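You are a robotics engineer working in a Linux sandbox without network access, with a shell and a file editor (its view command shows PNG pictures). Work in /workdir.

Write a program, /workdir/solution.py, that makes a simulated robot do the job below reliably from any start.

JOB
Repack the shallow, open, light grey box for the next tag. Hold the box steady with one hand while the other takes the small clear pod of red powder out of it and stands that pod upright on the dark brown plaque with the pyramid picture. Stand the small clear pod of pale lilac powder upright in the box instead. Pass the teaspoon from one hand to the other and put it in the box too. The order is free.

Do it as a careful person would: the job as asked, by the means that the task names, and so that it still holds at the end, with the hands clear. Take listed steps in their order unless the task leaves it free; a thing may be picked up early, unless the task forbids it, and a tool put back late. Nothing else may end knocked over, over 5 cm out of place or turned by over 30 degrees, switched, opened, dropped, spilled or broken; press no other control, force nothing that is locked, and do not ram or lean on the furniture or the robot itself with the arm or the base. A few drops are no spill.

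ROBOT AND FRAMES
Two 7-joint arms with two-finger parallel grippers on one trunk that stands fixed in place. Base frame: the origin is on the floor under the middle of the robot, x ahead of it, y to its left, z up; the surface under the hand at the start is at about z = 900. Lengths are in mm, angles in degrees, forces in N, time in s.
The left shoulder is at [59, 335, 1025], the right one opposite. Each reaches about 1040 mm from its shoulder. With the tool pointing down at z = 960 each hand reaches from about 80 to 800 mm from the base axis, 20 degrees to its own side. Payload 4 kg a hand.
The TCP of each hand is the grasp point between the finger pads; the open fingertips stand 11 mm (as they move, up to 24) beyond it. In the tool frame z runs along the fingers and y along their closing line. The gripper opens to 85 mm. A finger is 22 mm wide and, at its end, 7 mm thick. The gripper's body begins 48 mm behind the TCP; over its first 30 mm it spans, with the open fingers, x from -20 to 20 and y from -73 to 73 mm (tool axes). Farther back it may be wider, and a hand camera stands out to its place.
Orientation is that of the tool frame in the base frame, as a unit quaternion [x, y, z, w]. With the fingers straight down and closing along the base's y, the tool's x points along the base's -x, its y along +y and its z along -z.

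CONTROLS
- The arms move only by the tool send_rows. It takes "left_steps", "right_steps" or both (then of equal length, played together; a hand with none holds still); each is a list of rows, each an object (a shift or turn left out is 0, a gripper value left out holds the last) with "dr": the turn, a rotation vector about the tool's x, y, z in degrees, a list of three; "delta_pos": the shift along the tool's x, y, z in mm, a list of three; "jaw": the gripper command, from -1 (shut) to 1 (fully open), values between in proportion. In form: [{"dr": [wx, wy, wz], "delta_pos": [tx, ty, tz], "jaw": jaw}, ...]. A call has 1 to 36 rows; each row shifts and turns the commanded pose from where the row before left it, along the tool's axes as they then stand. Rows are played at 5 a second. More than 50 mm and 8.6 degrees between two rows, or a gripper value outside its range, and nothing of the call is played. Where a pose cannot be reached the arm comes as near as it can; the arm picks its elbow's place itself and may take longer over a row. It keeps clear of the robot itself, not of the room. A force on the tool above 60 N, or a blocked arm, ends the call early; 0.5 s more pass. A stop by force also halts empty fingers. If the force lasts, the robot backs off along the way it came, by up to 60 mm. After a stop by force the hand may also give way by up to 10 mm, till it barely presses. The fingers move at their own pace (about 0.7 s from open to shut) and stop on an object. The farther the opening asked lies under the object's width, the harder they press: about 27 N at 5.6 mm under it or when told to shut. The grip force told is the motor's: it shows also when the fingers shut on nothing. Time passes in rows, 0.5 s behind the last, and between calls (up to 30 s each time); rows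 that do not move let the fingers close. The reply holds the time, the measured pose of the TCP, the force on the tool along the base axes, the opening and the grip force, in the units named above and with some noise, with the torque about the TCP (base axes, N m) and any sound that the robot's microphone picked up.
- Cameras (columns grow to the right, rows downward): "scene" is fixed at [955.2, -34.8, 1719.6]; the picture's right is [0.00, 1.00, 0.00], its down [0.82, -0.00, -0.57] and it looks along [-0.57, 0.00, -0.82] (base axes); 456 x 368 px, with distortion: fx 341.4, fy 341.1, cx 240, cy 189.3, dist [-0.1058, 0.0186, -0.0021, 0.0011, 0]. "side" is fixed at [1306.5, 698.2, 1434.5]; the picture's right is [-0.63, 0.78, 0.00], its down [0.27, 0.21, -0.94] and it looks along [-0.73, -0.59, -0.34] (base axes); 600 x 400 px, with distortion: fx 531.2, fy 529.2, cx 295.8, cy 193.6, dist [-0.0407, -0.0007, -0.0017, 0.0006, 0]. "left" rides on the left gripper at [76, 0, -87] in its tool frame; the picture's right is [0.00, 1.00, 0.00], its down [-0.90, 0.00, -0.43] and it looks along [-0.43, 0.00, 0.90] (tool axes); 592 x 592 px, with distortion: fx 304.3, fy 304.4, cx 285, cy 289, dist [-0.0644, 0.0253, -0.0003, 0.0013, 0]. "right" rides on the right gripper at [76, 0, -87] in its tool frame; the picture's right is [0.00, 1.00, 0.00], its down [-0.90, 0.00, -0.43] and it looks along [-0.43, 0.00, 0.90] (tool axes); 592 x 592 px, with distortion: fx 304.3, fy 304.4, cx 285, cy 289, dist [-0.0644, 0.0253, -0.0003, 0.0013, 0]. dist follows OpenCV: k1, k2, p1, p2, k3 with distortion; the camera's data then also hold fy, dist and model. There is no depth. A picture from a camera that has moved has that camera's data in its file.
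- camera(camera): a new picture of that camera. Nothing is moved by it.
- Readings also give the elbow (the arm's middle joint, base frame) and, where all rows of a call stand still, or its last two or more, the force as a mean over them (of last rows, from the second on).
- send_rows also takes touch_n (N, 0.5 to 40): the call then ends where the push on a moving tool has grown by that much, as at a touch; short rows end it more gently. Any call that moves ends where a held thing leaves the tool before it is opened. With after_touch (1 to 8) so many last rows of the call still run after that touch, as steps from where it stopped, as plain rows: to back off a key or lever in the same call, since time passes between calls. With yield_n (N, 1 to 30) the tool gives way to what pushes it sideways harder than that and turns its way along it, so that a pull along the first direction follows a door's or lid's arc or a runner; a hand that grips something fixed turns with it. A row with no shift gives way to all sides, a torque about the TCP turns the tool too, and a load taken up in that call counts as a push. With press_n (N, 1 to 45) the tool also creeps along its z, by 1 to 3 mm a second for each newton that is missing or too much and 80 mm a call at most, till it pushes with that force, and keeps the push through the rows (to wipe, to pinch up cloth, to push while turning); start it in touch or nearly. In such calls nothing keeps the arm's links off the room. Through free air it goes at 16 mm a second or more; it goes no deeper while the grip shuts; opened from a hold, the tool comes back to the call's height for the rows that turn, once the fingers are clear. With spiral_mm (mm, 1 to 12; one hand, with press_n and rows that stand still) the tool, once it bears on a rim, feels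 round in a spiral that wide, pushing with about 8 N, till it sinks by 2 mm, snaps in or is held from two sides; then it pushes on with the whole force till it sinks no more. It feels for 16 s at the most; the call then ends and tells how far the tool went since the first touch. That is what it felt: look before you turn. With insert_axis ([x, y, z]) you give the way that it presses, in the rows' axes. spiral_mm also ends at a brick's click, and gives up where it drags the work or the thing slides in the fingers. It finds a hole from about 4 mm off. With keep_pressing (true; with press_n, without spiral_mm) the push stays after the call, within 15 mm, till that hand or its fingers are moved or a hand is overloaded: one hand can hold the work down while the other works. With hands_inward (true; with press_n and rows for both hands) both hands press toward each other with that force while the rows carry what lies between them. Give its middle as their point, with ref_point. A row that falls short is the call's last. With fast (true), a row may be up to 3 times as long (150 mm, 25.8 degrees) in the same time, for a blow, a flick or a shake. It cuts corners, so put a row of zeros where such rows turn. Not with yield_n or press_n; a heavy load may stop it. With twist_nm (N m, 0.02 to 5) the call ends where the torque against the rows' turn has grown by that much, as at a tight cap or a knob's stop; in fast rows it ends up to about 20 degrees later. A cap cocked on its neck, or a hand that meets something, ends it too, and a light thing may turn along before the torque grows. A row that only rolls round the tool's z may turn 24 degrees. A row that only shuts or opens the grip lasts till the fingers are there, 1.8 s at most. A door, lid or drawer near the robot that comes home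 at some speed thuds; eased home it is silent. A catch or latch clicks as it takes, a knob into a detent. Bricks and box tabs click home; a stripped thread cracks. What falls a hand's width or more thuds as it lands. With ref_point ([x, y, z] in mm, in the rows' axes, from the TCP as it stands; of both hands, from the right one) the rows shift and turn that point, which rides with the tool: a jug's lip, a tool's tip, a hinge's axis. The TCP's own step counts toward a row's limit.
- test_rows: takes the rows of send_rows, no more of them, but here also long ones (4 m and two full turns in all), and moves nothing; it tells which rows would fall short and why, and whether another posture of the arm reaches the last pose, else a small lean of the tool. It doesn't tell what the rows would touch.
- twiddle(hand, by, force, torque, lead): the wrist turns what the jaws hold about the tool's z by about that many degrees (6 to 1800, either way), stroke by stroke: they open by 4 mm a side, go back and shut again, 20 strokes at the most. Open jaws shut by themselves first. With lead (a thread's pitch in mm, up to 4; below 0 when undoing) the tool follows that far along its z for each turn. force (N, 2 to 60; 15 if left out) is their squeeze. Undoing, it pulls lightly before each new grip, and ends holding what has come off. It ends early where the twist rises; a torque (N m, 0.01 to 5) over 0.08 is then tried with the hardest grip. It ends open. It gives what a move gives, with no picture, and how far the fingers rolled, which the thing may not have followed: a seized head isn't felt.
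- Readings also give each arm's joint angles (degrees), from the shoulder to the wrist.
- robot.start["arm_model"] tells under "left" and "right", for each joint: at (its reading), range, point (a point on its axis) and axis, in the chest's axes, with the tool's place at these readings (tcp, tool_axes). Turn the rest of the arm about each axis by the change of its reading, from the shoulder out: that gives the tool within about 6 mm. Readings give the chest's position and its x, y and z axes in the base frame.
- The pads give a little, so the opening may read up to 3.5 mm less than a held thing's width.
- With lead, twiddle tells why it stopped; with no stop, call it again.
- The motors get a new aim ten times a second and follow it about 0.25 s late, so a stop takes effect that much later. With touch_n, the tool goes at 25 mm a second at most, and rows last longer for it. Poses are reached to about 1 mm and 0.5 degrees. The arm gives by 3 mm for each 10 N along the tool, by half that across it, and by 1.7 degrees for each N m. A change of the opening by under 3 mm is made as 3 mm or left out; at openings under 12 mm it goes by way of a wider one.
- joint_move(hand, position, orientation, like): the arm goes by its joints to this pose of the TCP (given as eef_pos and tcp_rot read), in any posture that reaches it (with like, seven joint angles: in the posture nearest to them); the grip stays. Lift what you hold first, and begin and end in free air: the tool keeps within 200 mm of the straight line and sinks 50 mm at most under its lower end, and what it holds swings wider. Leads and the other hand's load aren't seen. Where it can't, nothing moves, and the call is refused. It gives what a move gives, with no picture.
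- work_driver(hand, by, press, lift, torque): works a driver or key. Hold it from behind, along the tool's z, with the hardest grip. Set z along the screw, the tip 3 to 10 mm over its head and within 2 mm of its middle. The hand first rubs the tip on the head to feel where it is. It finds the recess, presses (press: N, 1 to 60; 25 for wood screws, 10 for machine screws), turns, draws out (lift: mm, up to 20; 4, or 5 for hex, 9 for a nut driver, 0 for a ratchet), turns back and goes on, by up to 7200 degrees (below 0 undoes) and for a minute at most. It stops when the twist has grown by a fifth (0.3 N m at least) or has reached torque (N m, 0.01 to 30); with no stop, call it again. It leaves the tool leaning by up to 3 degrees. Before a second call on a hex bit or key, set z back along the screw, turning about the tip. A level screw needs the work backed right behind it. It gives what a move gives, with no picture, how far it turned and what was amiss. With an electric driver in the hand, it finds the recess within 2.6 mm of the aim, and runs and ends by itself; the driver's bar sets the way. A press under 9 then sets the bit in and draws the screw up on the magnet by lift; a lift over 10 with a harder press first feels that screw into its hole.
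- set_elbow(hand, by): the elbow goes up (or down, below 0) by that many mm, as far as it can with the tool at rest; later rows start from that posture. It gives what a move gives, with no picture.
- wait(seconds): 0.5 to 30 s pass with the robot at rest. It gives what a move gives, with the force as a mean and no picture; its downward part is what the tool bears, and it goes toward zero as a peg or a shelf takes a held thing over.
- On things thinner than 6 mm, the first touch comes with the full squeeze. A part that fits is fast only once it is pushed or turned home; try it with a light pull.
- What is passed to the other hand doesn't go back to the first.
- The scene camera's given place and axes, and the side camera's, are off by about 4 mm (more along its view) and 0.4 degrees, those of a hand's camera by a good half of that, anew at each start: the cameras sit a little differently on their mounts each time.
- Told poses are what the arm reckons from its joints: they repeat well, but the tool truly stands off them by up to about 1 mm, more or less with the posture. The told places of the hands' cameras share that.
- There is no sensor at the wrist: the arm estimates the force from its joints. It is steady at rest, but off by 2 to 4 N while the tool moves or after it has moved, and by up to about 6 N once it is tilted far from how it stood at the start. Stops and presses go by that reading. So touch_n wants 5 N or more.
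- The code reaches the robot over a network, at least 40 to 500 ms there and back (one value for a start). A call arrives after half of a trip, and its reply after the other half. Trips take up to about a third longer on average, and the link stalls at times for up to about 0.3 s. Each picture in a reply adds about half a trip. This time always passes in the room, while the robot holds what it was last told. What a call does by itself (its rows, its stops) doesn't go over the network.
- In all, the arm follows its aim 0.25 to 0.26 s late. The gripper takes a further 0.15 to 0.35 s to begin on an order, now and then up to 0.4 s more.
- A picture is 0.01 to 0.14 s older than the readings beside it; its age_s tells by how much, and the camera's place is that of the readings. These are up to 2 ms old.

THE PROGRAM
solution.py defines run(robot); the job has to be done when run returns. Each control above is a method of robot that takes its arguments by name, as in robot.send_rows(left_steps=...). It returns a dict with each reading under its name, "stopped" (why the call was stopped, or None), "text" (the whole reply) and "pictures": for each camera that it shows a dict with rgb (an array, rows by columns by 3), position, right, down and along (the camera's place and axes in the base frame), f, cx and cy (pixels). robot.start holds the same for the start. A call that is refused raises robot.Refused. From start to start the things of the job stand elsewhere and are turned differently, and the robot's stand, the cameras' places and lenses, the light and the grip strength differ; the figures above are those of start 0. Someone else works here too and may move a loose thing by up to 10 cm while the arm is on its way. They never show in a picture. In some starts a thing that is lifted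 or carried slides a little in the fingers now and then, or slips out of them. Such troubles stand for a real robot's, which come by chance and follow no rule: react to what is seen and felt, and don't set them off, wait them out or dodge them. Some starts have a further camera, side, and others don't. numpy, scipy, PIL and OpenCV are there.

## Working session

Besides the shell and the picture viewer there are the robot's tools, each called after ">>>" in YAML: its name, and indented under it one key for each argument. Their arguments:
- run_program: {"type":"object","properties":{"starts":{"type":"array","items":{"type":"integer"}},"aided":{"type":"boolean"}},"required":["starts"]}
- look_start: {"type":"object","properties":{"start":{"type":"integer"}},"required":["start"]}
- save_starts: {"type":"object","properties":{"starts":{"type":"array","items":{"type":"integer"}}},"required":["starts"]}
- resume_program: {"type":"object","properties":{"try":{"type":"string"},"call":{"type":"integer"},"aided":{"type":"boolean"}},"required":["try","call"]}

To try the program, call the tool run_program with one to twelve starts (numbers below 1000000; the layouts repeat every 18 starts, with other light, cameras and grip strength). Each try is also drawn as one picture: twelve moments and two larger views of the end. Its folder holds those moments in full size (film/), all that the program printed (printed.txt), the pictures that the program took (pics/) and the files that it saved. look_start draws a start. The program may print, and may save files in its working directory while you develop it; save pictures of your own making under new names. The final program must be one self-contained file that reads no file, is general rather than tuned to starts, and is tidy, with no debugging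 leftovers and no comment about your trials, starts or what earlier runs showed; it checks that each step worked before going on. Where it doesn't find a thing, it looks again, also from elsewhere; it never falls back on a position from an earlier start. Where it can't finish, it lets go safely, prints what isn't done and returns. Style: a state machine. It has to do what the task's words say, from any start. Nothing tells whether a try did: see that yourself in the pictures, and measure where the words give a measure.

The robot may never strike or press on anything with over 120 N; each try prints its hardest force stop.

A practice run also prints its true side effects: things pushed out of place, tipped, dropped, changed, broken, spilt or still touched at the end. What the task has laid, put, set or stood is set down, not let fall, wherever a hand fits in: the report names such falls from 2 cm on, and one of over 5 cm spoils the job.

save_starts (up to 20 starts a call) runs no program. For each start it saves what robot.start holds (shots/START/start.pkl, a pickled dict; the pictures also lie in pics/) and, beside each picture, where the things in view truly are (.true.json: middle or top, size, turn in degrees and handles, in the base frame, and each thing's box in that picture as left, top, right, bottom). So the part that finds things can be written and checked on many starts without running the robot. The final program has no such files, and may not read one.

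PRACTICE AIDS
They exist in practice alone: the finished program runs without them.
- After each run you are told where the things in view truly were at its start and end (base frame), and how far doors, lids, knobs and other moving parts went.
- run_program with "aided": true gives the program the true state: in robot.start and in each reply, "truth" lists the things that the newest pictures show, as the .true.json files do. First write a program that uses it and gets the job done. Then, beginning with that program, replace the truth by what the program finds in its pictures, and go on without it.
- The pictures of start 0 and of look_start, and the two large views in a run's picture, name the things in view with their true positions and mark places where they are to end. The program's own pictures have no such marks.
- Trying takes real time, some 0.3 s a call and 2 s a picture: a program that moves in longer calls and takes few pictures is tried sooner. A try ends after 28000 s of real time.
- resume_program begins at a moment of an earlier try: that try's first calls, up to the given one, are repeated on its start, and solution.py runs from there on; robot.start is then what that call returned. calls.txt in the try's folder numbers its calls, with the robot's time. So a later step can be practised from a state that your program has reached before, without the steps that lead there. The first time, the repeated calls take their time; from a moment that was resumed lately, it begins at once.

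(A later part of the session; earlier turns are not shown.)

```bash
cd /workdir && cat src/a_head.py src/b_vision.py
```

```text
"""Repack the grey box: red pod out onto the plaque, lilac pod in, teaspoon passed over and in.

Things are found by fitting their known outlines to the cameras' pictures. A state machine
runs the steps, checks each by sight or by the fingers' opening, and repeats one that failed.
Lengths are in mm and angles in degrees, in the robot's base frame.
"""
import math
from collections import Counter, namedtuple
from contextlib import suppress
from enum import Enum, auto
from itertools import product

import cv2
import numpy as np
from scipy.ndimage import distance_transform_edt
from scipy.spatial.transform import Rotation

TABLE = 900.0
UP = np.array([0.0, 0.0, 1.0])
WIDE_OPEN = 85.0


# ---------------------------------------------------------------- geometry

def heading(degrees):
    return np.array([math.cos(math.radians(degrees)), math.sin(math.radians(degrees)), 0.0])


def bearing(vector):
    return math.degrees(math.atan2(vector[1], vector[0]))


def nearest_angle(angle, to, period=360.0):
    return angle + period * round((to - angle) / period)


def apart(a, b):
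    return math.hypot(a[0] - b[0], a[1] - b[1])


def at_height(point, z):
    return np.array([point[0], point[1], z], float)


def turned(yaw):
    return np.column_stack([heading(yaw), heading(yaw + 90), UP])


def tool_axes(azimuth, tilt):
    """The tool with its camera toward the azimuth and its fingers swung that way by the tilt."""
    side, lean = heading(azimuth), math.radians(tilt)
    x = side * math.cos(lean) + UP * math.sin(lean)
    z = side * math.sin(lean) - UP * math.cos(lean)
    return np.column_stack([x, np.cross(z, x), z])


def fingertip(gap):
    """How far the fingertips stand beyond the TCP at an opening; they swing on an arc."""
    return math.sqrt(57.15 ** 2 - (gap / 2 - 5) ** 2) - 32.1


def block(xs, ys, zs):
    return np.array([(x, y, z) for x in xs for y in ys for z in zs], float)


class Found(namedtuple("Found", "at yaw score", defaults=(0.0, 0.0))):
    """Where a thing stands (the middle of its foot), how it is turned and how well it fitted."""

    def place(self, local):
        return self.at + np.asarray(local, float) @ turned(self.yaw).T

    def local(self, points):
        return (points - self.at) @ turned(self.yaw)

    def beyond(self, points, size):
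        """How far points lie outside a rectangle round the thing; below 0 inside it."""
        return (np.abs(self.local(points)[..., :2]) - np.divide(size, 2)).max(-1)


# ---------------------------------------------------------------- seeing

class View:
    """A picture with its camera, as colour channels measured against the table's wood."""

    def __init__(self, shot, hands):
        self.shot = shot
        self.eye = np.array(shot["position"], float)
        self.axes = np.array([shot["right"], shot["down"], shot["along"]], np.float32).T
        self.hidden = self._covered_by(hands)
        rgb = cv2.GaussianBlur(np.asarray(shot["rgb"], np.float32), (0, 0), 0.6) + 4
        red, green, blue = np.log(rgb).transpose(2, 0, 1)
        colour = np.array([red - blue, (red + blue) / 2 - green, np.log(rgb.mean(2))])
        warm, purple, light = colour - self._wood(colour)[:, None, None]
        grey = np.clip(-warm / 0.36 - 0.25, 0, 1)
        self.channels = {
            "warm": warm,
            "purple": purple,
            "light": light,
            "grey": grey,
            "pale": grey * np.clip(light / 0.3 + 2.7, 0, 1),
            "dim": np.clip(-light / 0.5 - 0.15, 0, 1),
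            "dark": np.clip(-light / 0.6 - 0.5, 0, 1),
            "steel": self._steel(warm, light),
        }
        self.prepared = {}

    def _covered_by(self, hands):
        """The pixels that the grippers may cover."""
        mask = np.zeros(self.shot["rgb"].shape[:2], np.uint8)
        for hand in hands:
            inner, tip = hand.gap / 2 - 1.5, fingertip(hand.gap) + 3
            finger = [block((-14, 14), (inner, inner + 13), (-20, tip)),
                      block((-17, 17), (inner, inner + 30), (-45, -8)),
                      block((-20, 20), (inner, 78), (-70, -22))]
            body = [block((-40, 40), (-45, 45), (-90, -66)), block((-50, 100), (-50, 50), (-150, -90)),
                    block((-50, 50), (-50, 50), (-330, -150))]
            for corners in finger + [part * [1, -1, 1] for part in finger] + body:
                corners = hand.position + corners @ hand.axes.T
                if ((corners - self.eye) @ self.axes[:, 2]).min() > 5:
                    pixels = np.stack(self.project(corners), 1).round().astype(np.int32)
                    cv2.fillConvexPoly(mask, cv2.convexHull(pixels), 1)
        return mask > 0

    def _wood(self, colour):
        """The colour of the warmest large part of the table."""
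        grid = np.mgrid[150:1000:8, -600:600:8, TABLE:TABLE + 1].reshape(3, -1).T[:, None]
        seen = np.hstack([self._sample(np.where(self.hidden, np.nan, c), grid) for c in colour])
        seen = seen[np.isfinite(seen).all(1) & (seen[:, 2] > 4.0)]
        if len(seen) < 20:
            seen = colour.reshape(3, -1).T
        return np.median(seen[seen[:, 0] >= np.percentile(seen[:, 0], 80) - 0.17], 0)

    def _pixels(self, length):
        return length * self.shot["f"] / max(self.eye[2] - TABLE, 100.0)

    def _ground(self, channel, span):
        """A channel without the things that are narrower than half the span."""
        nearest_seen = distance_transform_edt(self.hidden[::3, ::3], return_distances=False, return_indices=True)
        small = np.clip(channel[::3, ::3][tuple(nearest_seen)] * 80 + 160, 0, 255).astype(np.uint8)
        ground = cv2.medianBlur(small, max(int(self._pixels(span) / 3) | 1, 3)).astype(np.float32)
        return cv2.resize((ground - 160) / 80, channel.shape[::-1])

    def _steel(self, warm, light):
        """Steel is colder than wood, warmer than the box's plastic, and it mirrors."""
        ground = self._ground(warm, 70)
        coldest = cv2.erode(ground, np.ones((int(self._pixels(26)) | 1,) * 2, np.uint8))
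        plastic = (coldest < -0.38) & ((ground < -0.38) | (warm < coldest + 0.08))
        on_wood = np.maximum((ground - warm) / 0.2, np.abs(light - self._ground(light, 70)) / 0.3) - 0.2
        on_plastic = np.maximum((warm - coldest) / 0.08 - 0.4, np.abs(light - self._ground(light, 17)) / 0.1 - 2)
        return np.clip(np.where(plastic, on_plastic, on_wood), 0, 1) * np.clip(-warm / 0.2 - 0.3, 0, 1)

    def project(self, points):
        shot = self.shot
        local = (points - self.eye).astype(np.float32) @ self.axes
        depth = np.maximum(local[..., 2], 1e-3)
        x, y = local[..., 0] / depth, local[..., 1] / depth
        k1, k2, p1, p2, k3 = (float(k) for k in shot.get("dist", [0] * 5))
        r = np.minimum(x * x + y * y, 2.0)
        gain = 1 + r * (k1 + r * (k2 + r * k3))
        u = shot["cx"] + shot["f"] * (x * gain + 2 * p1 * x * y + p2 * (r + 2 * x * x))
        v = shot["cy"] + shot.get("fy", shot["f"]) * (y * gain + p1 * (r + 2 * y * y) + 2 * p2 * x * y)
        return np.clip(u, -2000, 3000).astype(np.float32), np.clip(v, -2000, 3000).astype(np.float32)

    def in_line(self, point, z):
        """The point at a height that the camera sees in the same place as the given one."""
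        return self.eye + (point - self.eye) * (z - self.eye[2]) / (point[2] - self.eye[2])

    def _sample(self, image, points):
        return cv2.remap(image.astype(np.float32, copy=False), *self.project(points), cv2.INTER_LINEAR,
                         borderMode=cv2.BORDER_CONSTANT, borderValue=math.nan)

    def read(self, name, points, blur=0.0):
        """A channel at a 2-D array of points, blurred by so many mm; NaN where they are not seen."""
        if (name, blur) not in self.prepared:
            image = self.channels[name]
            if blur:
                image = cv2.GaussianBlur(image, (0, 0), blur * self.shot["f"] / (self.eye[2] - TABLE + 30))
            self.prepared[name, blur] = np.where(self.hidden, np.nan, image).astype(np.float32)
        return self._sample(self.prepared[name, blur], points)

    def typical(self, name, points):
        values = self.read(name, points[None])
        return float(np.nanmedian(values)) if np.isfinite(values).any() else math.nan


Probe = namedtuple("Probe", "weight channel inside outside")
PROBE_POINTS = 120


def outline(length, width, corner):
    """Points round a rounded rectangle, evenly spaced, and their outward normals."""
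    angle = np.radians(np.arange(361))
    normal = np.column_stack([np.cos(angle + 1e-6), np.sin(angle + 1e-6)])
    ring = np.sign(normal) * [length / 2 - corner, width / 2 - corner] + corner * normal
    way = np.append(0, np.cumsum(np.linalg.norm(np.diff(ring, axis=0), axis=1)))
    marks = (np.arange(PROBE_POINTS) + 0.5) * way[-1] / PROBE_POINTS
    return [np.column_stack([np.interp(marks, way, a[:, 0]), np.interp(marks, way, a[:, 1]), 0 * marks])
            for a in (ring, normal)]


def filling(ring, z):
    """Points spread over the inside of an outline."""
    return ring[0] * np.resize([0.3, 0.7, 1.0], PROBE_POINTS)[:, None] + z * UP


def silhouette(weight, channel, ring, eye, low, high, offsets, taper=0.0):
    """A probe across the edge that an upright body between two heights shows to the camera."""
    points, normals = ring
    slant = ((eye - points) * normals).sum(1) / max(eye[2] - high, 30.0)
    edge = points + high * UP + normals * np.maximum(slant * (high - low) - taper, 0)[:, None]
    reach = normals * np.resize(offsets, PROBE_POINTS)[:, None]
    return Probe(weight, channel, edge - reach, edge + reach)


class Thing:
    """A model whose probes say where a channel should be high (inside) and low (outside)."""
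    step, yaw_step, period, sectors, tries = 8.0, 10.0, 180.0, 4, 6
    likely, sure = 0.4, 0.52
    CORE = None

    def __init__(self, name, **colour):
        self.name, self.colour = name, colour

    def probes(self, eye):
        raise NotImplementedError

    def has_its_colour(self, view, found):
        """Whether each named channel lies within its bounds on the thing's core."""
        return all(low < view.typical(name, found.place(self.CORE)) < high
                   for name, (low, high) in self.colour.items())

    def same(self, one, other, within):
        """Whether two poses agree within so many mm and degrees."""
        turn = nearest_angle(one.yaw - other.yaw, 0, self.period) if self.yaw_step < self.period else 0
        return apart(one.at, other.at) < within and abs(turn) < within

    def match(self, view, places, yaw, blur=0.0, thin=1):
        """How well the thing fits at each place: between its mean and its worst sector."""
        turn = turned(yaw)
        probes = self.probes((view.eye - places.mean(0)) @ turn)
        total = seen = 0.0
        for weight, channel, inside, outside in probes:
            value = view.read(channel, places[:, None] + inside[::thin] @ turn.T, blur)
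            if outside is not None:
                value = value - view.read(channel, places[:, None] + outside[::thin] @ turn.T, blur)
            value = value.reshape(len(places), self.sectors, -1)
            total = total + weight * np.nan_to_num(value).mean(2)
            seen = seen + weight * np.isfinite(value).mean(2)
        seen = seen / sum(probe.weight for probe in probes)
        mean = total.mean(1) / np.maximum(0.25 + 0.75 * seen.mean(1), 0.55)
        worst = np.where(seen > 0.35, total / np.maximum(seen, 0.35), mean[:, None]).min(1)
        return 0.6 * mean + 0.4 * np.minimum(worst, mean)

    def refine(self, view, at, yaw):
        step, turn = self.step / 2, self.yaw_step / 2 * (self.yaw_step < self.period)
        while step > 0.2:
            places = at + np.mgrid[-2:3, -2:3, 0:1].reshape(3, -1).T * step
            fits = [(self.match(view, places, angle), angle) for angle in sorted({yaw - turn, yaw, yaw + turn})]
            scores, yaw = max(fits, key=lambda fit: fit[0].max())
            at, step, turn = places[scores.argmax()], step * 0.6, turn * 0.6
        return Found(at, nearest_angle(yaw, 0, self.period), float(scores.max()))

    def candidates(self, view, middle, reach):
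        """The likely fits within reach (x, y) of a place, best first."""
        rx, ry = np.broadcast_to(reach, 2)
        places = np.mgrid[-rx:rx + 0.1:self.step, -ry:ry + 0.1:self.step, 0:1].reshape(3, -1).T + middle
        tiles = np.floor((places[:, :2] - places[0, :2]) / (30 * self.step)) @ [1, 1000]
        yaws = np.arange(0, self.period, self.yaw_step)
        scores = np.zeros((len(yaws), len(places)))
        for tile in np.unique(tiles):
            part = tiles == tile
            scores[:, part] = [self.match(view, places[part], yaw, self.step / 2, 5) for yaw in yaws]
        best, fits = scores.max(0), []
        while len(fits) < self.tries and best.max() > self.likely / 4:
            i = best.argmax()
            fits.append(self.refine(view, places[i], float(yaws[scores[:, i].argmax()])))
            best[np.linalg.norm(places - places[i], axis=1) < 25] = 0
        fits = [fit for fit in fits if fit.score > self.likely and self.has_its_colour(view, fit)]
        return sorted(fits, key=lambda fit: -fit.score)


class Box(Thing):
    """The light grey box; its y runs along its length."""
    size, height = (115.0, 170.0), 22.0
    FLOOR, INSIDE = 4.0, (104.0, 159.0)
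    RIM, BOTTOM = outline(*size, 12), filling(outline(85, 140, 12), FLOOR)

    def probes(self, eye):
        return [silhouette(0.8, "pale", self.RIM, eye, 0, self.height, [1.5, 4, 8], taper=4),
                Probe(0.2, "pale", self.BOTTOM, None)]


class Plaque(Thing):
    """The dark plaque with its raised, lighter picture; its y runs along its length."""
    size, height = (123.0, 140.0), 14.0
    LEDGE, PICTURE = 7.0, (73.0, 101.0)
    RIM = outline(*size, 5)
    ON_LEDGE, ON_PICTURE = outline(100, 122, 5)[0] + LEDGE * UP, outline(56, 78, 10)[0] + height * UP

    def probes(self, eye):
        return [silhouette(0.65, "dark", self.RIM, eye, 0, self.LEDGE, [1.5, 4, 8]),
                Probe(0.35, "dark", self.ON_LEDGE, self.ON_PICTURE)]


class Pod(Thing):
    """A clear pod standing upright: a grey ring of lid round a disc of powder."""
    step, yaw_step, period, sectors, tries = 3.0, 360.0, 360.0, 6, 30
    size, height = (43.0, 43.0), 31.0
    LID, POWDER, CORE = outline(*size, 21.5), outline(35, 35, 17.5), filling(outline(22, 22, 11), 10)

    def probes(self, eye):
        slant = np.clip(math.hypot(eye[0], eye[1]) / eye[2] - 0.2, 0, 0.25)
        return [silhouette(0.5 - slant, "dim", self.POWDER, eye, 2, 12, [2, 4, 6]),
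                silhouette(0.5 + slant, "grey", self.LID, eye, 0, self.height, [1.5, 3, 5], taper=2),
                Probe(0.3, "dim", self.CORE, None)]


class Spoon(Thing):
    """The teaspoon; its x points from the handle to the bowl."""
    step, yaw_step, period = 4.0, 6.0, 360.0
    size, height = (138.0, 29.0), 14.0
    likely, sure = 0.45, 0.64
    ALONG = [-68, -50, -40, -20, 0, 10, 20]
    RISE = [2, 1.5, 2.5, 6.5, 10.5, 12, 12]
    HALF_WIDTH = [4, 4.2, 4, 3.3, 2.5, 2.2, 2.2]
    CORE = block(np.linspace(-69, 69, 24), [0], [5])
    NECK, BOWL = (2, 0, 0), (44, 0, 0)
    WIDTH_AT = {6: 6.0, -2: 6.0, -16: 7.0, -28: 8.0, 44: 28.0, -40: 9.0, -52: 9.0}

    def __init__(self, name, **colour):
        super().__init__(name, **colour)
        reach = np.resize([2.0, 4.0, 7.0], 60)[:, None]
        along = np.append(np.full(9, -68.0), np.linspace(-64, 16, 51))
        side = np.outer(np.resize([1, -1], 60), [0, 1, 0])
        spine = np.column_stack([along, 0 * along, np.interp(along, self.ALONG, self.RISE)])
        half = np.interp(along, self.ALONG, self.HALF_WIDTH)[:, None]
        on_handle, off_handle = spine + side * half * 0.4, spine + side * (half + reach)
        on_handle[:9], off_handle[:9] = spine[:9] + reach[:9] * [1, 0, 0], spine[:9] - reach[:9] * [1, 0, 0]
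        normal = np.array([heading(angle) for angle in np.linspace(-150, 150, 60)])
        rim = [46, 0, 8.5] + normal * [23, 14, 0] - 3 * normal[:, :1] * UP
        self.probe = Probe(1.0, "steel", np.vstack([on_handle, rim - normal * reach]),
                           np.vstack([off_handle, rim + normal * reach]))

    def probes(self, eye):
        return [self.probe]


BOX, PLAQUE, ANY_POD = Box("box"), Plaque("plaque"), Pod("pod")
SPOON = Spoon("teaspoon", purple=(-0.03, 0.1))
RED_POD = Pod("red pod", warm=(-0.48, 0.05), purple=(0.09, 0.3))
LILAC_POD = Pod("lilac pod", warm=(-0.6, -0.36), purple=(0.046, 0.09), light=(-0.83, -0.1))
```

```bash
cd /workdir && cat src/d_job.py
```

```text
# ---------------------------------------------------------------- finding and taking

class Table:
    """What is known of the things on the table, and the ways to look for them."""
    LOOKOUTS = [(390, 230), (800, 110), (520, -60), (660, 380)]
    MIDDLE, HALF = np.array([600.0, 0.0, TABLE]), (360, 540)
    RIM = TABLE + BOX.height

    def __init__(self, robot, arms):
        self.robot, self.arms = robot, arms
        self.known, self.failed_grasps = {}, []
        self.last_view = None

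    def look(self, camera):
        shot = self.robot.camera(camera=camera)["pictures"][camera]
        self.last_view = View(shot, self.arms)
        return self.last_view

    def in_box(self, point):
        return BOX in self.known and self.known[BOX].beyond(point, BOX.size) < 0

    def on_rim(self, spoon):
        beyond = self.known[BOX].beyond(spoon.place(SPOON.CORE), BOX.size)
        return beyond.min() < 0 and beyond.max() > -5

    def ground(self, point):
        """The point under another one on which a small thing would stand."""
        plaque, rise = self.known.get(PLAQUE), 0.0
        if self.in_box(point):
            rise = BOX.FLOOR
        elif plaque and plaque.beyond(point, PLAQUE.PICTURE) < 0:
            rise = PLAQUE.height
        elif plaque and plaque.beyond(point, PLAQUE.size) < 0:
            rise = PLAQUE.LEDGE
        return at_height(point, TABLE + rise)

    def footing(self, thing, point):
        return at_height(point, TABLE) if thing in (BOX, PLAQUE) else self.ground(point)

    def sightings(self, thing, view, near, reach):
        fits = thing.candidates(view, self.footing(thing, near), reach)
        fits = [fit._replace(at=self.footing(thing, fit.at)) for fit in fits]
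        fits += [thing.refine(view, view.in_line(fit.at, self.RIM), fit.yaw)
                 for fit in fits if thing is SPOON and self.on_rim(fit)]
        return sorted(fits, key=lambda fit: -fit.score)

    def guesses(self, thing, arm):
        """Places where the thing may be: its last one, then what is seen from more and more sides."""
        last = self.known.get(thing)
        spots = [np.array([x, y * arm.side, TABLE]) for x, y in self.LOOKOUTS]
        if last:
            yield last
            spots.insert(0, last.at)
        if last and arm.load:
            yield from self.sightings(thing, self.look("scene"), last.at, 130)[:1]
            for angle in arm.azimuth + np.array([180, 90, -90, 0]):
                yield Found(last.at + 90 * heading(angle), last.yaw)
        for spot in spots:
            with suppress(OutOfReach):
                arm.overlook(spot, arm.SURVEY)
            yield from self.sightings(thing, self.look(arm.name), spot + [90, 0, 0], (230, 300))[:3]
        yield from self.sightings(thing, self.look("scene"), self.MIDDLE, self.HALF)[:3]

    def locate(self, thing, arm, stand_over):
        """Finds the thing: a look from the pose that stand_over takes must agree with the guess."""
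        for guess in self.guesses(thing, arm):
            for _ in range(4):
                try:
                    stand_over(guess)
                except OutOfReach:
                    break
                fits = self.sightings(thing, self.look(arm.name), guess.at, 125)
                if not fits:
                    break
                if thing.same(fits[0], guess, 12):
                    found = fits[0]._replace(score=max(fits[0].score, guess.score))
                    if found.score < thing.sure:
                        break
                    self.known[thing] = found
                    return found
                guess = fits[0]
        raise NotFound(f"the {thing.name} was not found")

    def inspect(self, thing, arm):
        return self.locate(thing, arm, lambda guess: arm.overlook(guess.at, arm.INSPECT))

    def obstacles(self, thing, found):
        """The solid things beside one that is to be taken, each with its place."""
        others = [(other, place) for other, place in self.known.items()
                  if other not in (thing, BOX) and place.beyond(found.at, other.size) > 0]
        pods = self.sightings(ANY_POD, self.last_view, found.at, 90)
        return others + [(ANY_POD, pod) for pod in pods if apart(pod.at, found.at) > 40 and pod.score > ANY_POD.sure]

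    def room(self, grasp, obstacles):
        """The least distance that the gripper keeps from the box's walls and other things."""
        hull, gaps = grasp.hull(), [20.0]
        for thing, place in obstacles:
            gaps.extend(place.beyond(hull[hull[:, 2] < place.at[2] + thing.height + 2], thing.size))
        box, low = self.known[BOX], hull[hull[:, 2] < self.RIM]
        gaps.extend(-box.beyond(low, BOX.INSIDE) if self.in_box(grasp.at) else box.beyond(low, BOX.size))
        return min(gaps)

    def roomiest(self, grasps, thing, found):
        """Of the grasps that have not failed, the first with room enough, or else the one with the most."""
        obstacles = self.obstacles(thing, found)
        return max(grasps, key=lambda grasp: (not any(map(grasp.like, self.failed_grasps)),
                                              min(self.room(grasp, obstacles), 4.0)))

    def spoon_grasp(self, spoon, azimuth):
        levels = [self.ground(spoon.at)[2] + 1.5] + [self.RIM] * bool(self.on_rim(spoon))
        return self.roomiest(spoon_grasps(spoon, azimuth, levels), SPOON, spoon)


def box_grasp(box):
    """A pinch on the box's right wall, leaning back to leave room for the other hand."""
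    wall = box.place((-9, 0.5 - BOX.size[1] / 2, BOX.height))
    return Grasp.around(wall, 11.0, 3.0, box.yaw, 30, 30.0)


def pod_grasps(arm, pod, azimuth, least_tilt):
    """Grasps of a pod, the better ones first; the last ones take only its lid, over any wall."""
    for (height, least), opening, turn in product([(22, least_tilt), (35, 6)], (64.0, 54.0),
                                                  (0, 25, -25, 50, -50, 75, -75, 90)):
        point = pod.at + height * UP
        tilt = arm.tilt_to_reach(point, azimuth + turn, least)
        yield Grasp.around(point, 12.0, Pod.size[0], azimuth + turn, tilt, opening)


def spoon_grasps(spoon, azimuth, levels):
    """Grasps from straight above with the fingertips down to one of the levels, the better ones first."""
    for level, (slack, aside), (along, width) in product(levels, [(20, 0), (14, 0), (14, 4), (14, -4)],
                                                         SPOON.WIDTH_AT.items()):
        yield Grasp.around(at_height(spoon.place((along, aside, 0)), level), 0.0, width, azimuth, 0, width + slack)


# ---------------------------------------------------------------- the job

class State(Enum):
    UNFOLD = auto()
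    CHOOSE = auto()
    FIND_PLAQUE = auto()
    HOLD_BOX = auto()
    TAKE_RED = auto()
    STAND_RED = auto()
    CHECK_RED = auto()
    TAKE_SPOON = auto()
    REST_SPOON = auto()
    PASS_SPOON = auto()
    SIGHT_SPOON = auto()
    RETAKE_SPOON = auto()
    CARRY_SPOON = auto()
    LAY_SPOON = auto()
    CHECK_SPOON = auto()
    TAKE_LILAC = auto()
    STAND_LILAC = auto()
    CHECK_LILAC = auto()
    FINISH = auto()


Part = namedtuple("Part", "thing first check aim")
PARTS = [Part(RED_POD, State.FIND_PLAQUE, State.CHECK_RED, "stand the red pod on the plaque"),
         Part(SPOON, State.TAKE_SPOON, State.CHECK_SPOON, "pass the teaspoon over and put it in the box"),
         Part(LILAC_POD, State.TAKE_LILAC, State.CHECK_LILAC, "stand the lilac pod in the box")]


class Job:
    """The state machine. Each state is a method that gives the next one or raises a Setback."""
    SETBACKS = 12
    POD_SEAT, SPOON_LANE, SPOON_REST = (22, -20, BOX.FLOOR), (-27, 0, BOX.FLOOR), (-20, -140, 0)
    POD_HEIGHT, SPOON_HEIGHT = TABLE + 33, TABLE + 46
    HANDS_APART = 52.0

    def __init__(self, robot):
        readings = dict(robot.start)
        self.left, self.right = self.arms = [Arm(robot, readings, name) for name in ("left", "right")]
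        self.table = Table(robot, self.arms)
        self.troubles = (Setback, robot.Refused)
        self.part, self.setbacks = None, Counter()
        self.placed, self.confirmed, self.given_up = set(), set(), set()

    def run(self):
        state = State.UNFOLD
        while state is not State.FINISH:
            try:
                state = getattr(self, state.name.lower())()
            except self.troubles as trouble:
                print(f"{state.name}: {trouble}")
                state = self.after_setback(state, trouble)
        self.finish()

    def after_setback(self, state, trouble):
        """Frees the empty hands; the state is then tried again, unless its part has had too many."""
        for arm in self.arms:
            if arm.load and arm.gap < arm.SHUT:
                self.note_where_left(arm)
                arm.load = None
            if not arm.load:
                with suppress(*self.troubles):
                    arm.withdraw()
        self.setbacks[self.part] += self.SETBACKS // 2 if isinstance(trouble, NotFound) else 1
        if self.setbacks[self.part] < self.SETBACKS:
            return state
        self.given_up.add(self.part)
        self.let_go()
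        return State.CHOOSE

    def note_where_left(self, arm):
        thing, place = arm.load.thing, arm.carried()
        if thing is not BOX:
            self.table.known[thing] = Found(self.table.ground(place.at), place.yaw, thing.sure)

    def let_go(self):
        """Sets down whatever is held, where it is, and takes both hands out of the way."""
        for arm in self.arms:
            with suppress(*self.troubles):
                if arm.load and arm.load.thing is not BOX:
                    self.note_where_left(arm)
                    goal = arm.position_for(self.table.known[arm.load.thing].at, arm.azimuth, arm.tilt)
                    arm.feel(goal, arm.azimuth, arm.tilt)
            with suppress(*self.troubles):
                if arm.load:
                    arm.release()
                arm.park()

    def finish(self):
        self.let_go()
        for part in PARTS:
            if part not in self.confirmed:
                print(f"Not done: {part.aim}.")

    def take(self, thing, arm, plan, look_opening=None):
        """Finds the thing, goes down round it, sees that it is still there and shuts on it."""
        def stand_over(guess):
            grasp = plan(guess)
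            arm.hover(grasp, look_opening or grasp.opening)

        found = self.table.locate(thing, arm, stand_over)
        grasp = plan(found)
        self.confirmed.clear()
        arm.hover(grasp, grasp.opening)
        arm.move(grasp.at + 36 * UP, grasp.azimuth, grasp.tilt)
        if arm.feel(grasp.at, grasp.azimuth, grasp.tilt) > 7:
            self.table.failed_grasps.append(grasp)
            raise Setback(f"the fingers met something over the {thing.name}")
        seen = thing.refine(self.table.look(arm.name), found.at, found.yaw)
        if seen.score < thing.likely or not thing.same(seen, found, 12):
            raise Setback(f"the {thing.name} is no longer between the fingers")
        if not arm.shut_on(grasp):
            self.table.failed_grasps.append(grasp)
            raise Setback(f"the fingers did not shut on the {thing.name}")
        self.table.failed_grasps.clear()
        arm.take_on(thing, found._replace(at=self.table.footing(thing, found.at)))
        return found

    def stand(self, support, seat, azimuth):
        """Carries the pod low over the support, looks at that once more and sets the pod on its seat."""
        arm = self.left

        def stand_over(guess):
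            arm.carry(at_height(guess.place(seat), self.POD_HEIGHT), azimuth(guess))

        found = self.table.locate(support, arm, stand_over)
        stand_over(found)
        goal = arm.position_for(found.place(seat) - 2 * UP, azimuth(found), arm.load.tilt)
        if arm.feel(goal, azimuth(found), arm.load.tilt, pace=2.0, force=5.0) > 17:
            raise Setback(f"the {arm.load.thing.name} met something over the {support.name}")
        self.note_where_left(arm)
        arm.release()

    def lay(self, arm, spot, azimuth):
        """Lowers the spoon until it, or nearly a fingertip, is on the ground, and lets go."""
        tilt = max(arm.load.tilt, -25)
        pose = Grasp(arm.position_for(spot, azimuth, tilt), azimuth, tilt, arm.gap, arm.gap)
        goal = pose.at + (spot[2] + 1.5 - pose.hull()[:, 2].min()) * UP
        arm.move(goal + 30 * UP, azimuth, tilt, pace=15)
        arm.feel(goal, azimuth, tilt, pace=2.5, force=5.0)
        self.note_where_left(arm)
        arm.release()

    def pick_up_spoon(self, arm, azimuth):
        """Takes the spoon with the tool turned as azimuth tells; after two failed grasps it is first drawn free."""
        if len(self.table.failed_grasps) > 1:
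            self.table.failed_grasps.clear()
            self.draw_off_wall(arm, azimuth)
        return self.take(SPOON, arm, lambda spoon: self.table.spoon_grasp(spoon, azimuth(spoon)), WIDE_OPEN)

    def draw_off_wall(self, arm, azimuth):
        """Slides the spoon away from the box's wall with the shut fingertips in its bowl."""
        def poke(spoon):
            return Grasp.around(self.table.ground(spoon.place(SPOON.BOWL)), -2.0, 0.0, azimuth(spoon), 0, 0.0)

        grasp = poke(self.table.locate(SPOON, arm, lambda guess: arm.hover(poke(guess), WIDE_OPEN)))
        box, half = self.table.known[BOX], np.append(BOX.size, 0) / 2
        wall = box.place(np.clip(box.local(grasp.at), -half, half))
        way = box.at - grasp.at if self.table.in_box(grasp.at) else grasp.at - wall
        arm.hover(grasp, 0.0)
        arm.feel(grasp.at, grasp.azimuth, grasp.tilt, force=5.0)
        arm.drag(25 * heading(bearing(way)))
        arm.withdraw()

    def verdict(self, holds, remedy):
        if holds:
            self.placed.add(self.part)
            self.confirmed.add(self.part)
            return State.CHOOSE
        print(f"The {self.part.thing.name} is not in its place.")
        self.setbacks[self.part] += 1
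        if self.setbacks[self.part] < self.SETBACKS:
            return remedy
        self.given_up.add(self.part)
        return State.CHOOSE

    def unfold(self):
        for arm in self.arms:
            arm.unfold()
        return State.CHOOSE

    def choose(self):
        """Goes to the first part that is open; then each is seen once more to have stayed so."""
        if self.right.load:
            self.right.release()
        parts = [part for part in PARTS if part not in self.given_up]
        steps = [(part, part.first) for part in parts if part not in self.placed]
        steps += [(part, part.check) for part in reversed(parts) if part not in self.confirmed]
        if not steps:
            return State.FINISH
        self.part, state = steps[0]
        return state

    def find_plaque(self):
        self.table.inspect(PLAQUE, self.left)
        return State.HOLD_BOX

    def hold_box(self):
        self.take(BOX, self.right, box_grasp, WIDE_OPEN)
        return State.TAKE_RED

    def take_red(self):
        if not self.right.load:
            return State.HOLD_BOX
        box = self.table.known[BOX]

        def plan(pod):
            lean = int(np.interp(apart(pod.at, self.right.position), (60, 105), (50, 25)))
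            return self.table.roomiest(pod_grasps(self.left, pod, box.yaw - 90, lean), RED_POD, pod)

        self.table.known.setdefault(RED_POD, Found(box.place((0, BOX.size[1] / 5, BOX.FLOOR))))
        self.take(RED_POD, self.left, plan)
        return State.STAND_RED

    def stand_red(self):
        if not self.left.load:
            return State.TAKE_RED
        self.stand(PLAQUE, (0, 0, PLAQUE.height), lambda plaque: -90.0)
        return State.CHECK_RED

    def check_red(self):
        pod = self.table.inspect(RED_POD, self.left)
        plaque = self.table.inspect(PLAQUE, self.left)
        return self.verdict(plaque.beyond(pod.at, PLAQUE.PICTURE) < -12, State.TAKE_RED)

    def take_spoon(self):
        self.left.park()
        if BOX not in self.table.known:
            self.table.inspect(BOX, self.right)
        spoon = self.pick_up_spoon(self.right, lambda seen: nearest_angle(seen.yaw, self.right.facing(seen.at)))
        if self.table.on_rim(spoon) or apart(self.right.position, spoon.place(SPOON.NECK)) > 10:
            return State.REST_SPOON
        self.draw_toward(self.right, self.SPOON_LANE)
        return State.PASS_SPOON

    def rest_spoon(self):
        """Lays a spoon that is held awkwardly beside the box, to take it anew by its neck."""
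        arm, box = self.right, self.table.known[BOX]
        if arm.load:
            spot, azimuth = box.place(self.SPOON_REST), nearest_angle(box.yaw, arm.facing(box.at), 180)
            self.draw_toward(arm, self.SPOON_REST)
            arm.carry(at_height(spot, self.SPOON_HEIGHT), azimuth)
            self.lay(arm, spot, azimuth)
        return State.TAKE_SPOON

    def draw_toward(self, arm, spot):
        """Brings the spoon away from its neighbours, toward a spot of the box, before it is turned."""
        foot = at_height(arm.carried().at, self.SPOON_HEIGHT)
        way = at_height(self.table.known[BOX].place(spot), self.SPOON_HEIGHT) - foot
        arm.carry(foot + way * 100 / max(np.linalg.norm(way), 100), arm.azimuth)

    def over_lane(self, arm, azimuth):
        """Brings the spoon over its lane in the box, as the arm's own camera sees that."""
        def stand_over(box):
            arm.carry(at_height(box.place(self.SPOON_LANE), self.SPOON_HEIGHT), box.yaw + azimuth)

        self.table.locate(BOX, arm, stand_over)

    def pass_spoon(self):
        """The right hand holds the spoon by its neck over the box; the left takes the handle's end."""
        giver, taker = self.right, self.left
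        if not giver.load:
            return State.SIGHT_SPOON if taker.load else State.TAKE_SPOON
        self.over_lane(giver, -90.0)
        spoon = giver.carried()
        handle = at_height(giver.position - self.HANDS_APART * heading(spoon.yaw), spoon.at[2] + 1.5)
        for sag in (0, 9):
            grasp = Grasp.around(handle - sag * UP, 12.0, 9.0, spoon.yaw + 180, -34, 30.0)
            taker.travel(grasp.at - 60 * tool_axes(grasp.azimuth, grasp.tilt)[:, 2], grasp.azimuth, grasp.tilt, 30.0)
            giver.check_load()
            if taker.feel(grasp.at, grasp.azimuth, grasp.tilt) > 6:
                raise Setback("the left hand met something on its way to the teaspoon")
            if taker.shut_on(grasp):
                break
        else:
            raise Setback("the left hand missed the teaspoon's handle")
        taker.take_on(SPOON, spoon)
        giver.release()
        taker.check_load()
        return State.SIGHT_SPOON

    def sight_spoon(self):
        """Measures the held spoon and the box in one picture, so that its errors are common to both."""
        watcher, holder = self.right, self.left
        if not holder.load:
            return State.CHECK_SPOON
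        spoon, box = holder.carried(), self.table.known[BOX]
        watcher.travel(at_height(spoon.at, TABLE + 160), box.yaw - 90, 0, WIDE_OPEN)
        view = self.table.look(watcher.name)
        spoons = [fit for fit in SPOON.candidates(view, spoon.at, 25) if SPOON.same(fit, spoon, 25)]
        boxes = [fit for fit in self.table.sightings(BOX, view, box.at, 125) if fit.score > BOX.sure]
        if boxes:
            self.table.known[BOX] = boxes[0]
        if spoons:
            holder.load = holder.load._replace(foot=holder.axes.T @ (spoons[0].at - holder.position))
        watcher.park()
        return State.LAY_SPOON if boxes else State.CARRY_SPOON

    def retake_spoon(self):
        self.right.park()
        self.pick_up_spoon(self.left, lambda seen: nearest_angle(seen.yaw, self.left.facing(seen.at) + 45, 180))
        return State.CARRY_SPOON

    def carry_spoon(self):
        if self.left.load:
            self.draw_toward(self.left, self.SPOON_LANE)
            self.over_lane(self.left, nearest_angle(90, self.left.azimuth, 180))
        return State.LAY_SPOON

    def lay_spoon(self):
        arm, box = self.left, self.table.known[BOX]
        if arm.load:
            self.lay(arm, box.place(self.SPOON_LANE), nearest_angle(box.yaw + 90, arm.azimuth, 180))
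        return State.CHECK_SPOON

    def check_spoon(self):
        self.right.park()
        spoon = self.table.inspect(SPOON, self.left)
        box = self.table.inspect(BOX, self.left)
        spine = spoon.place(SPOON.CORE)
        inside = box.beyond(spine, BOX.size).max() < -2
        leaves_room = PARTS[-1] in self.placed or box.local(spine)[:, 0].max() < self.SPOON_LANE[0] + 14
        return self.verdict(inside and leaves_room, State.RETAKE_SPOON)

    def take_lilac(self):
        def plan(pod):
            azimuth = max(self.left.facing(pod.at), -20.0)
            return self.table.roomiest(pod_grasps(self.left, pod, azimuth, 38), LILAC_POD, pod)

        self.right.park()
        if BOX not in self.table.known:
            self.table.inspect(BOX, self.left)
        self.take(LILAC_POD, self.left, plan)
        return State.STAND_LILAC

    def stand_lilac(self):
        if not self.left.load:
            return State.TAKE_LILAC
        self.stand(BOX, self.POD_SEAT, lambda box: box.yaw - 20)
        return State.CHECK_LILAC

    def check_lilac(self):
        pod = self.table.inspect(LILAC_POD, self.left)
        box = self.table.inspect(BOX, self.left)
        return self.verdict(box.beyond(pod.at, BOX.INSIDE) < -15, State.TAKE_LILAC)


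def run(robot):
    Job(robot).run()
```

View /workdir/runs/023_start314159/film.png

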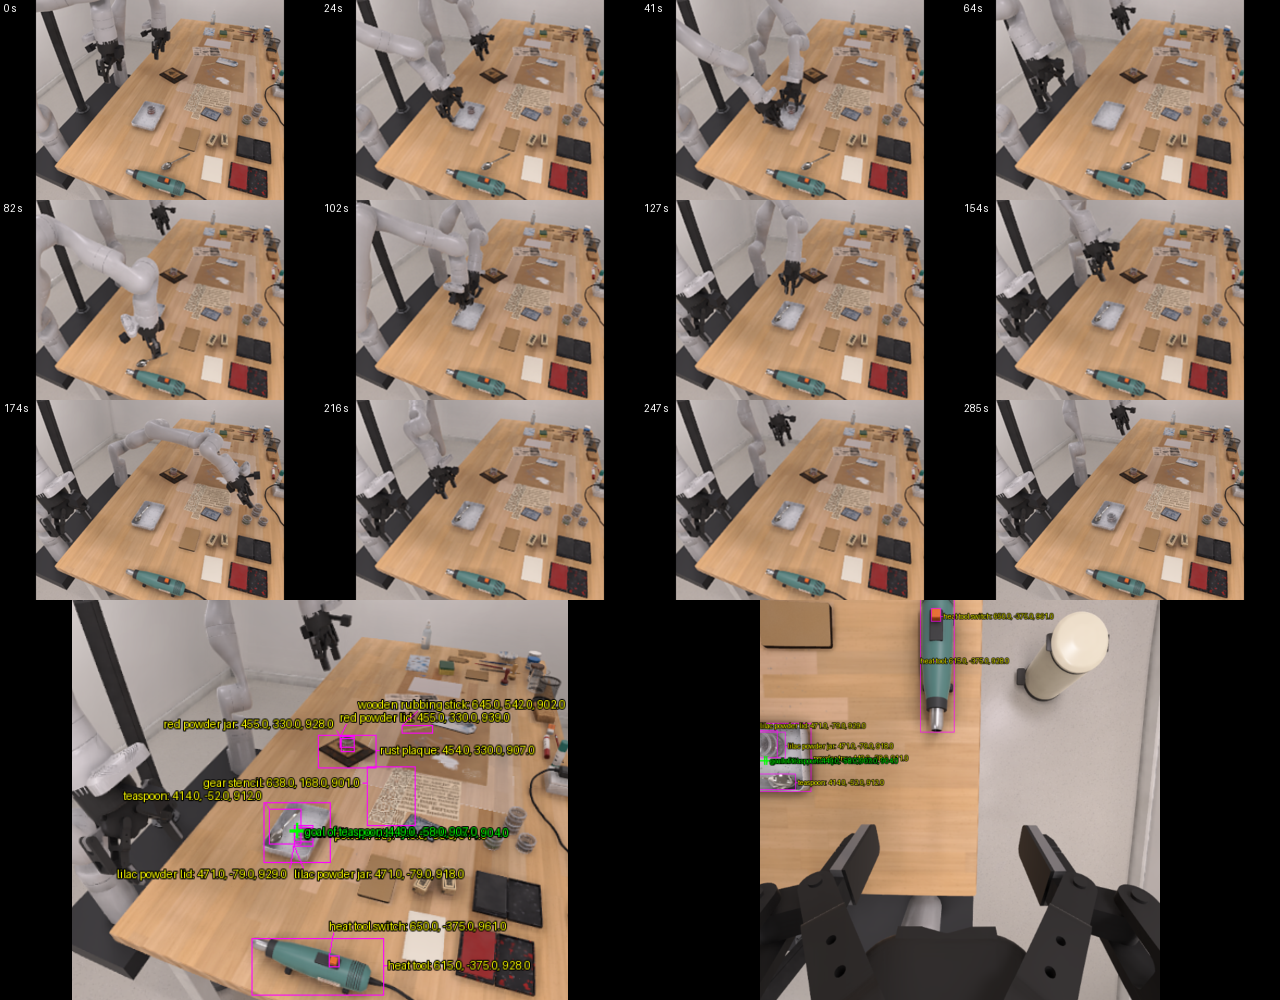

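```bash
cd /workdir && cat src/c_arm.py; ls runs/023_start314159/pics | grep png | tr '\n' ' '; cat dev/data.py; cat build.sh
```

```text
# ---------------------------------------------------------------- moving

class Setback(Exception):
    """A step went wrong in a way that a fresh look and another try may mend."""


class OutOfReach(Setback):
    pass


class NotFound(Setback):
    pass


class Grasp(namedtuple("Grasp", "at azimuth tilt opening width")):
    """A pose of the tool, the opening that its fingers come with and the width that they shut on."""

    @classmethod
    def around(cls, point, depth, width, azimuth, tilt, opening):
        """The grasp whose fingertips, once shut to the width, reach past a point by the depth."""
        at = point + tool_axes(azimuth, tilt)[:, 2] * (depth - fingertip(width))
        return cls(at, azimuth, tilt, opening, width)

    def like(self, other):
        return np.linalg.norm(self.at - other.at) < 7 and abs(self.azimuth - other.azimuth) < 10

    def hull(self):
        """Points on the fingers, their links and the front of the gripper's body."""
        inner, tip = self.opening / 2, fingertip(self.opening)
        half = np.vstack([block((-11, 0, 11), (inner, inner + 8), tip - np.arange(0, 26, 5)),
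                          block((-15, 0, 15), (inner, inner + 22), [tip - 32]),
                          block((-20, 20), (0, 36, 73), [-48])])
        return self.at + np.vstack([half, half * [1, -1, 1]]) @ tool_axes(self.azimuth, self.tilt).T


Load = namedtuple("Load", "thing foot turn tilt")


class Arm:
    """One arm. Its load tells where the held thing's foot lies in the tool and how it is turned."""
    WRIST, REACH = 309.5, 715.0
    CLEAR, INSPECT, SURVEY = TABLE + 100, TABLE + 130, TABLE + 260
    SHUT = 1.2

    def __init__(self, robot, readings, name):
        self.robot, self.readings, self.name = robot, readings, name
        self.side = 1 if name == "left" else -1
        self.shoulder = np.array(readings["chest position"]) + [59, 335 * self.side, 0]
        self.load = None

    @property
    def position(self):
        return np.array(self.readings[self.name + "_eef_pos"], float)

    @property
    def axes(self):
        return Rotation.from_quat(self.readings[self.name + "_tcp_rot"]).as_matrix()

    @property
    def gap(self):
        return self.readings[self.name + "_finger_gap"]

    @property
    def azimuth(self):
        """Counted through whole turns, as the last joint has wound them."""
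        wound = self.facing(self.position) - self.side * self.readings[self.name + "_joint angles"][6]
        return nearest_angle(bearing(self.axes[:, 1]) + 90, wound)

    @property
    def tilt(self):
        x = self.axes[:, 0]
        return math.degrees(math.atan2(x[2], x @ heading(self.azimuth)))

    def facing(self, point):
        return bearing(point - self.shoulder)

    def tilt_to_reach(self, point, azimuth, least):
        for tilt in range(least, 52, 2):
            wrist = point - self.WRIST * tool_axes(azimuth, tilt)[:, 2]
            if np.linalg.norm(wrist - self.shoulder) < self.REACH:
                return tilt
        return 52

    def unfold(self):
        """Takes the posture, elbow up and wrist unwound, that all later moves begin from."""
        self.readings.update(self.robot.joint_move(
            hand=self.name, position=[330.0, 230.0 * self.side, self.SURVEY],
            orientation=Rotation.from_matrix(tool_axes(0, 20)).as_quat().tolist(),
            like=[15 * self.side, -10, 0, 105, 0, 60, 0]))

    def _send(self, rows, **options):
        reply = self.robot.send_rows(**{self.name + "_steps": rows}, **options)
        self.readings.update(reply)
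        return reply["stopped"]

    def _rows(self, goal, azimuth, tilt, pace):
        axes, way = self.axes, goal - self.position
        begin = np.array([self.azimuth, self.tilt])
        change = np.array([azimuth, tilt]) - begin
        askew = Rotation.from_matrix(tool_axes(*begin).T @ axes).as_rotvec()
        turn = np.linalg.norm(change) + math.degrees(np.linalg.norm(askew))
        count = max(1, math.ceil(np.linalg.norm(way) / pace), math.ceil(turn / 8.3))
        rows = []
        for part in np.arange(1, count + 1) / count:
            then = tool_axes(*(begin + change * part)) @ Rotation.from_rotvec(askew * (1 - part)).as_matrix()
            rows.append({"delta_pos": (axes.T @ way / count).tolist(),
                         "dr": np.degrees(Rotation.from_matrix(axes.T @ then).as_rotvec()).tolist()})
            axes = then
        return rows

    def move(self, goal, azimuth=None, tilt=None, pace=45.0, opening=None):
        """Goes straight to a pose, by so many mm a row; what is left out stays as it is."""
        azimuth = self.azimuth if azimuth is None else azimuth
        tilt = self.tilt if tilt is None else tilt
        for leg in range(4):
            off, askew = np.linalg.norm(goal - self.position), math.hypot(azimuth - self.azimuth, tilt - self.tilt)
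            if off < (2.5 if leg else 1.0) and askew < 1.5:
                return
            rows = self._rows(goal, azimuth, tilt, pace)[:36]
            if opening is not None:
                rows[0]["jaw"] = 2 * opening / WIDE_OPEN - 1
            stopped = self._send(rows)
            if stopped:
                raise Setback(stopped)
            self.check_load()
        if np.linalg.norm(goal - self.position) > 5 or abs(azimuth - self.azimuth) > 10:
            raise OutOfReach(f"the {self.name} hand cannot reach {goal.round()}")

    def feel(self, goal, azimuth, tilt, pace=5.0, force=6.0):
        """Goes gently toward a pose until something is touched; tells how much of the way is left."""
        for _ in range(4):
            before = self.position
            stopped = self._send(self._rows(goal, azimuth, tilt, pace)[:36], touch_n=force)
            self.check_load()
            left = np.linalg.norm(goal - self.position)
            if left < 3.5 or (stopped and np.linalg.norm(self.position - before) < 3):
                break
        return left

    def drag(self, way):
        """Slides along the ground, pressing lightly on what lies under the fingertips."""
        self._send([{}] * 3 + self._rows(self.position + way, self.azimuth, self.tilt, 3.0), press_n=5.0)

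    def set_fingers(self, opening):
        if abs(self.gap - opening) > 1.5:
            self._send([{"jaw": 2 * opening / WIDE_OPEN - 1}])

    def shut_on(self, grasp):
        """Shuts the fingers and tells whether they stopped at the grasp's width; if not, they open again."""
        self.set_fingers(0)
        holds = self.gap > self.SHUT and abs(self.gap - grasp.width) < 5
        if not holds:
            self.set_fingers(grasp.opening)
        return holds

    def check_load(self):
        if self.load and self.gap < self.SHUT:
            raise Setback(f"the {self.load.thing.name} has left the {self.name} hand")

    def take_on(self, thing, found):
        foot = self.axes.T @ (found.at - self.position) * [1, 0, 1]
        self.load = Load(thing, foot, nearest_angle(0, found.yaw - self.azimuth, 180), self.tilt)

    def carried(self):
        return Found(self.position + self.axes @ self.load.foot, self.azimuth + self.load.turn)

    def position_for(self, foot, azimuth, tilt):
        """Where the tool must be for the load's foot to come to a point."""
        return foot - tool_axes(azimuth, tilt) @ self.load.foot

    def carry(self, foot, azimuth):
        """Takes the load to a point, lifting it first where that lies higher."""
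        goal = self.position_for(foot, azimuth, self.load.tilt)
        if self.position[2] < goal[2] - 4:
            self.move(at_height(self.position, goal[2]), pace=15)
        self.move(goal, azimuth, self.load.tilt, pace=25)

    def release(self):
        self.load = None
        self.set_fingers(min(self.gap + 18, WIDE_OPEN))
        self.withdraw()

    def withdraw(self):
        """Draws back along the fingers until they are over all things on the table."""
        along, low = self.axes[:, 2], self.CLEAR - self.position[2]
        if low > 3:
            self.move(self.position + along * low / min(along[2], -0.5), pace=25)

    def travel(self, goal, azimuth, tilt, opening):
        if self.load:
            self.move(at_height(self.position, max(self.position[2], self.CLEAR)), pace=15)
            self.move(goal, azimuth, tilt, pace=25)
        else:
            self.withdraw()
            self.move(goal, azimuth, tilt, opening=opening)
            self.set_fingers(opening)

    def hover(self, grasp, opening):
        self.travel(at_height(grasp.at, self.CLEAR), grasp.azimuth, grasp.tilt, opening)

    def overlook(self, spot, height):
        goal = at_height(spot, height) - [60, 0, 0]
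        self.travel(goal, 0, self.tilt_to_reach(goal, 0, 20), WIDE_OPEN)

    def park(self):
        self.travel(np.array([380.0, 400.0 * self.side, self.SURVEY]), 0, 20, WIDE_OPEN)


000_left.png 000_right.png 000_scene.png 000_side.png 005_left.png 007_left.png 008_right.png 011_right.png 016_right.png 019_left.png 024_left.png 029_left.png 037_left.png 039_left.png 045_right.png 049_right.png 054_right.png 057_right.png 060_right.png 065_right.png 071_right.png 085_right.png 095_left.png 097_left.png 100_left.png 102_left.png 104_left.png 107_left.png 109_left.png 112_left.png 114_left.png 116_left.png 119_left.png 121_left.png 124_left.png 125_scene.png 129_left.png 131_left.png 133_left.png 136_left.png 138_left.png 140_left.png 143_left.png 146_left.png 149_left.png 151_left.png 154_left.png 156_left.png 159_left.png 160_scene.png 164_left.png 166_left.png 168_left.png 172_left.png 177_left.png 184_left.png 186_left.png 188_left.png 190_left.png import glob,pickle,os,re
import numpy as np, cv2
def load(f):
    r=pickle.load(open(f,'rb')); cam,p=list(r['pictures'].items())[0]
    if np.ndim(p['rgb'])<3: p['rgb']=cv2.imdecode(p['rgb'],1)
    return cam,p,r
def items(tags,runs='runs/00[45]_*'):
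    for d in sorted(glob.glob(runs)):
        for f in sorted(glob.glob(d+'/*.pkl')):
            tag=os.path.basename(f)[:-4].split('_',1)[1]
            if tags is None or tag in tags:
                cam,p,r=load(f)
                yield d.split('/')[1]+':'+os.path.basename(f)[:-4], cam, p, r
def truth(r,name):
    for t in r.get('truth',[]):
        if t['name']==name and 'centre' in t: return t
#!/bin/bash
cd /workdir
cat src/a_head.py src/b_vision.py src/c_arm.py src/d_job.py > final.py
if [ "$1" = final ]; then cp final.py solution.py; else cat final.py dev/harness.py $2 > solution.py; fi
python3 -m pyflakes final.py 2>/dev/null; python3 -c "import ast;ast.parse(open('solution.py').read())"; wc -l final.py
```

```bash
cd /workdir && cat runs/023_start314159/pics/095_left.json; python3 - <<'E'
from PIL import Image
d='runs/023_start314159/pics/'
ims=[Image.open(d+n).convert('RGB') for n in ['085_right.png','095_left.png','097_left.png','100_left.png']]
W=Image.new('RGB',(1184,1184))
for i,im in enumerate(ims): W.paste(im,((i%2)*592,(i//2)*592))
W.save('/tmp/m314.png')
E
```

```text
{"position": [404.9, -60.4, 1136.5], "right": [-0.0019, -1.0, -0.0005], "down": [-0.9954, 0.0018, 0.0963], "along": [-0.0963, 0.0007, -0.9954], "f": 304.3, "cx": 285.0, "cy": 289.0, "fy": 304.4, "dist": [-0.0644, 0.0253, -0.0003, 0.0013, 0], "model": "radial", "age_s": 0.046}
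```

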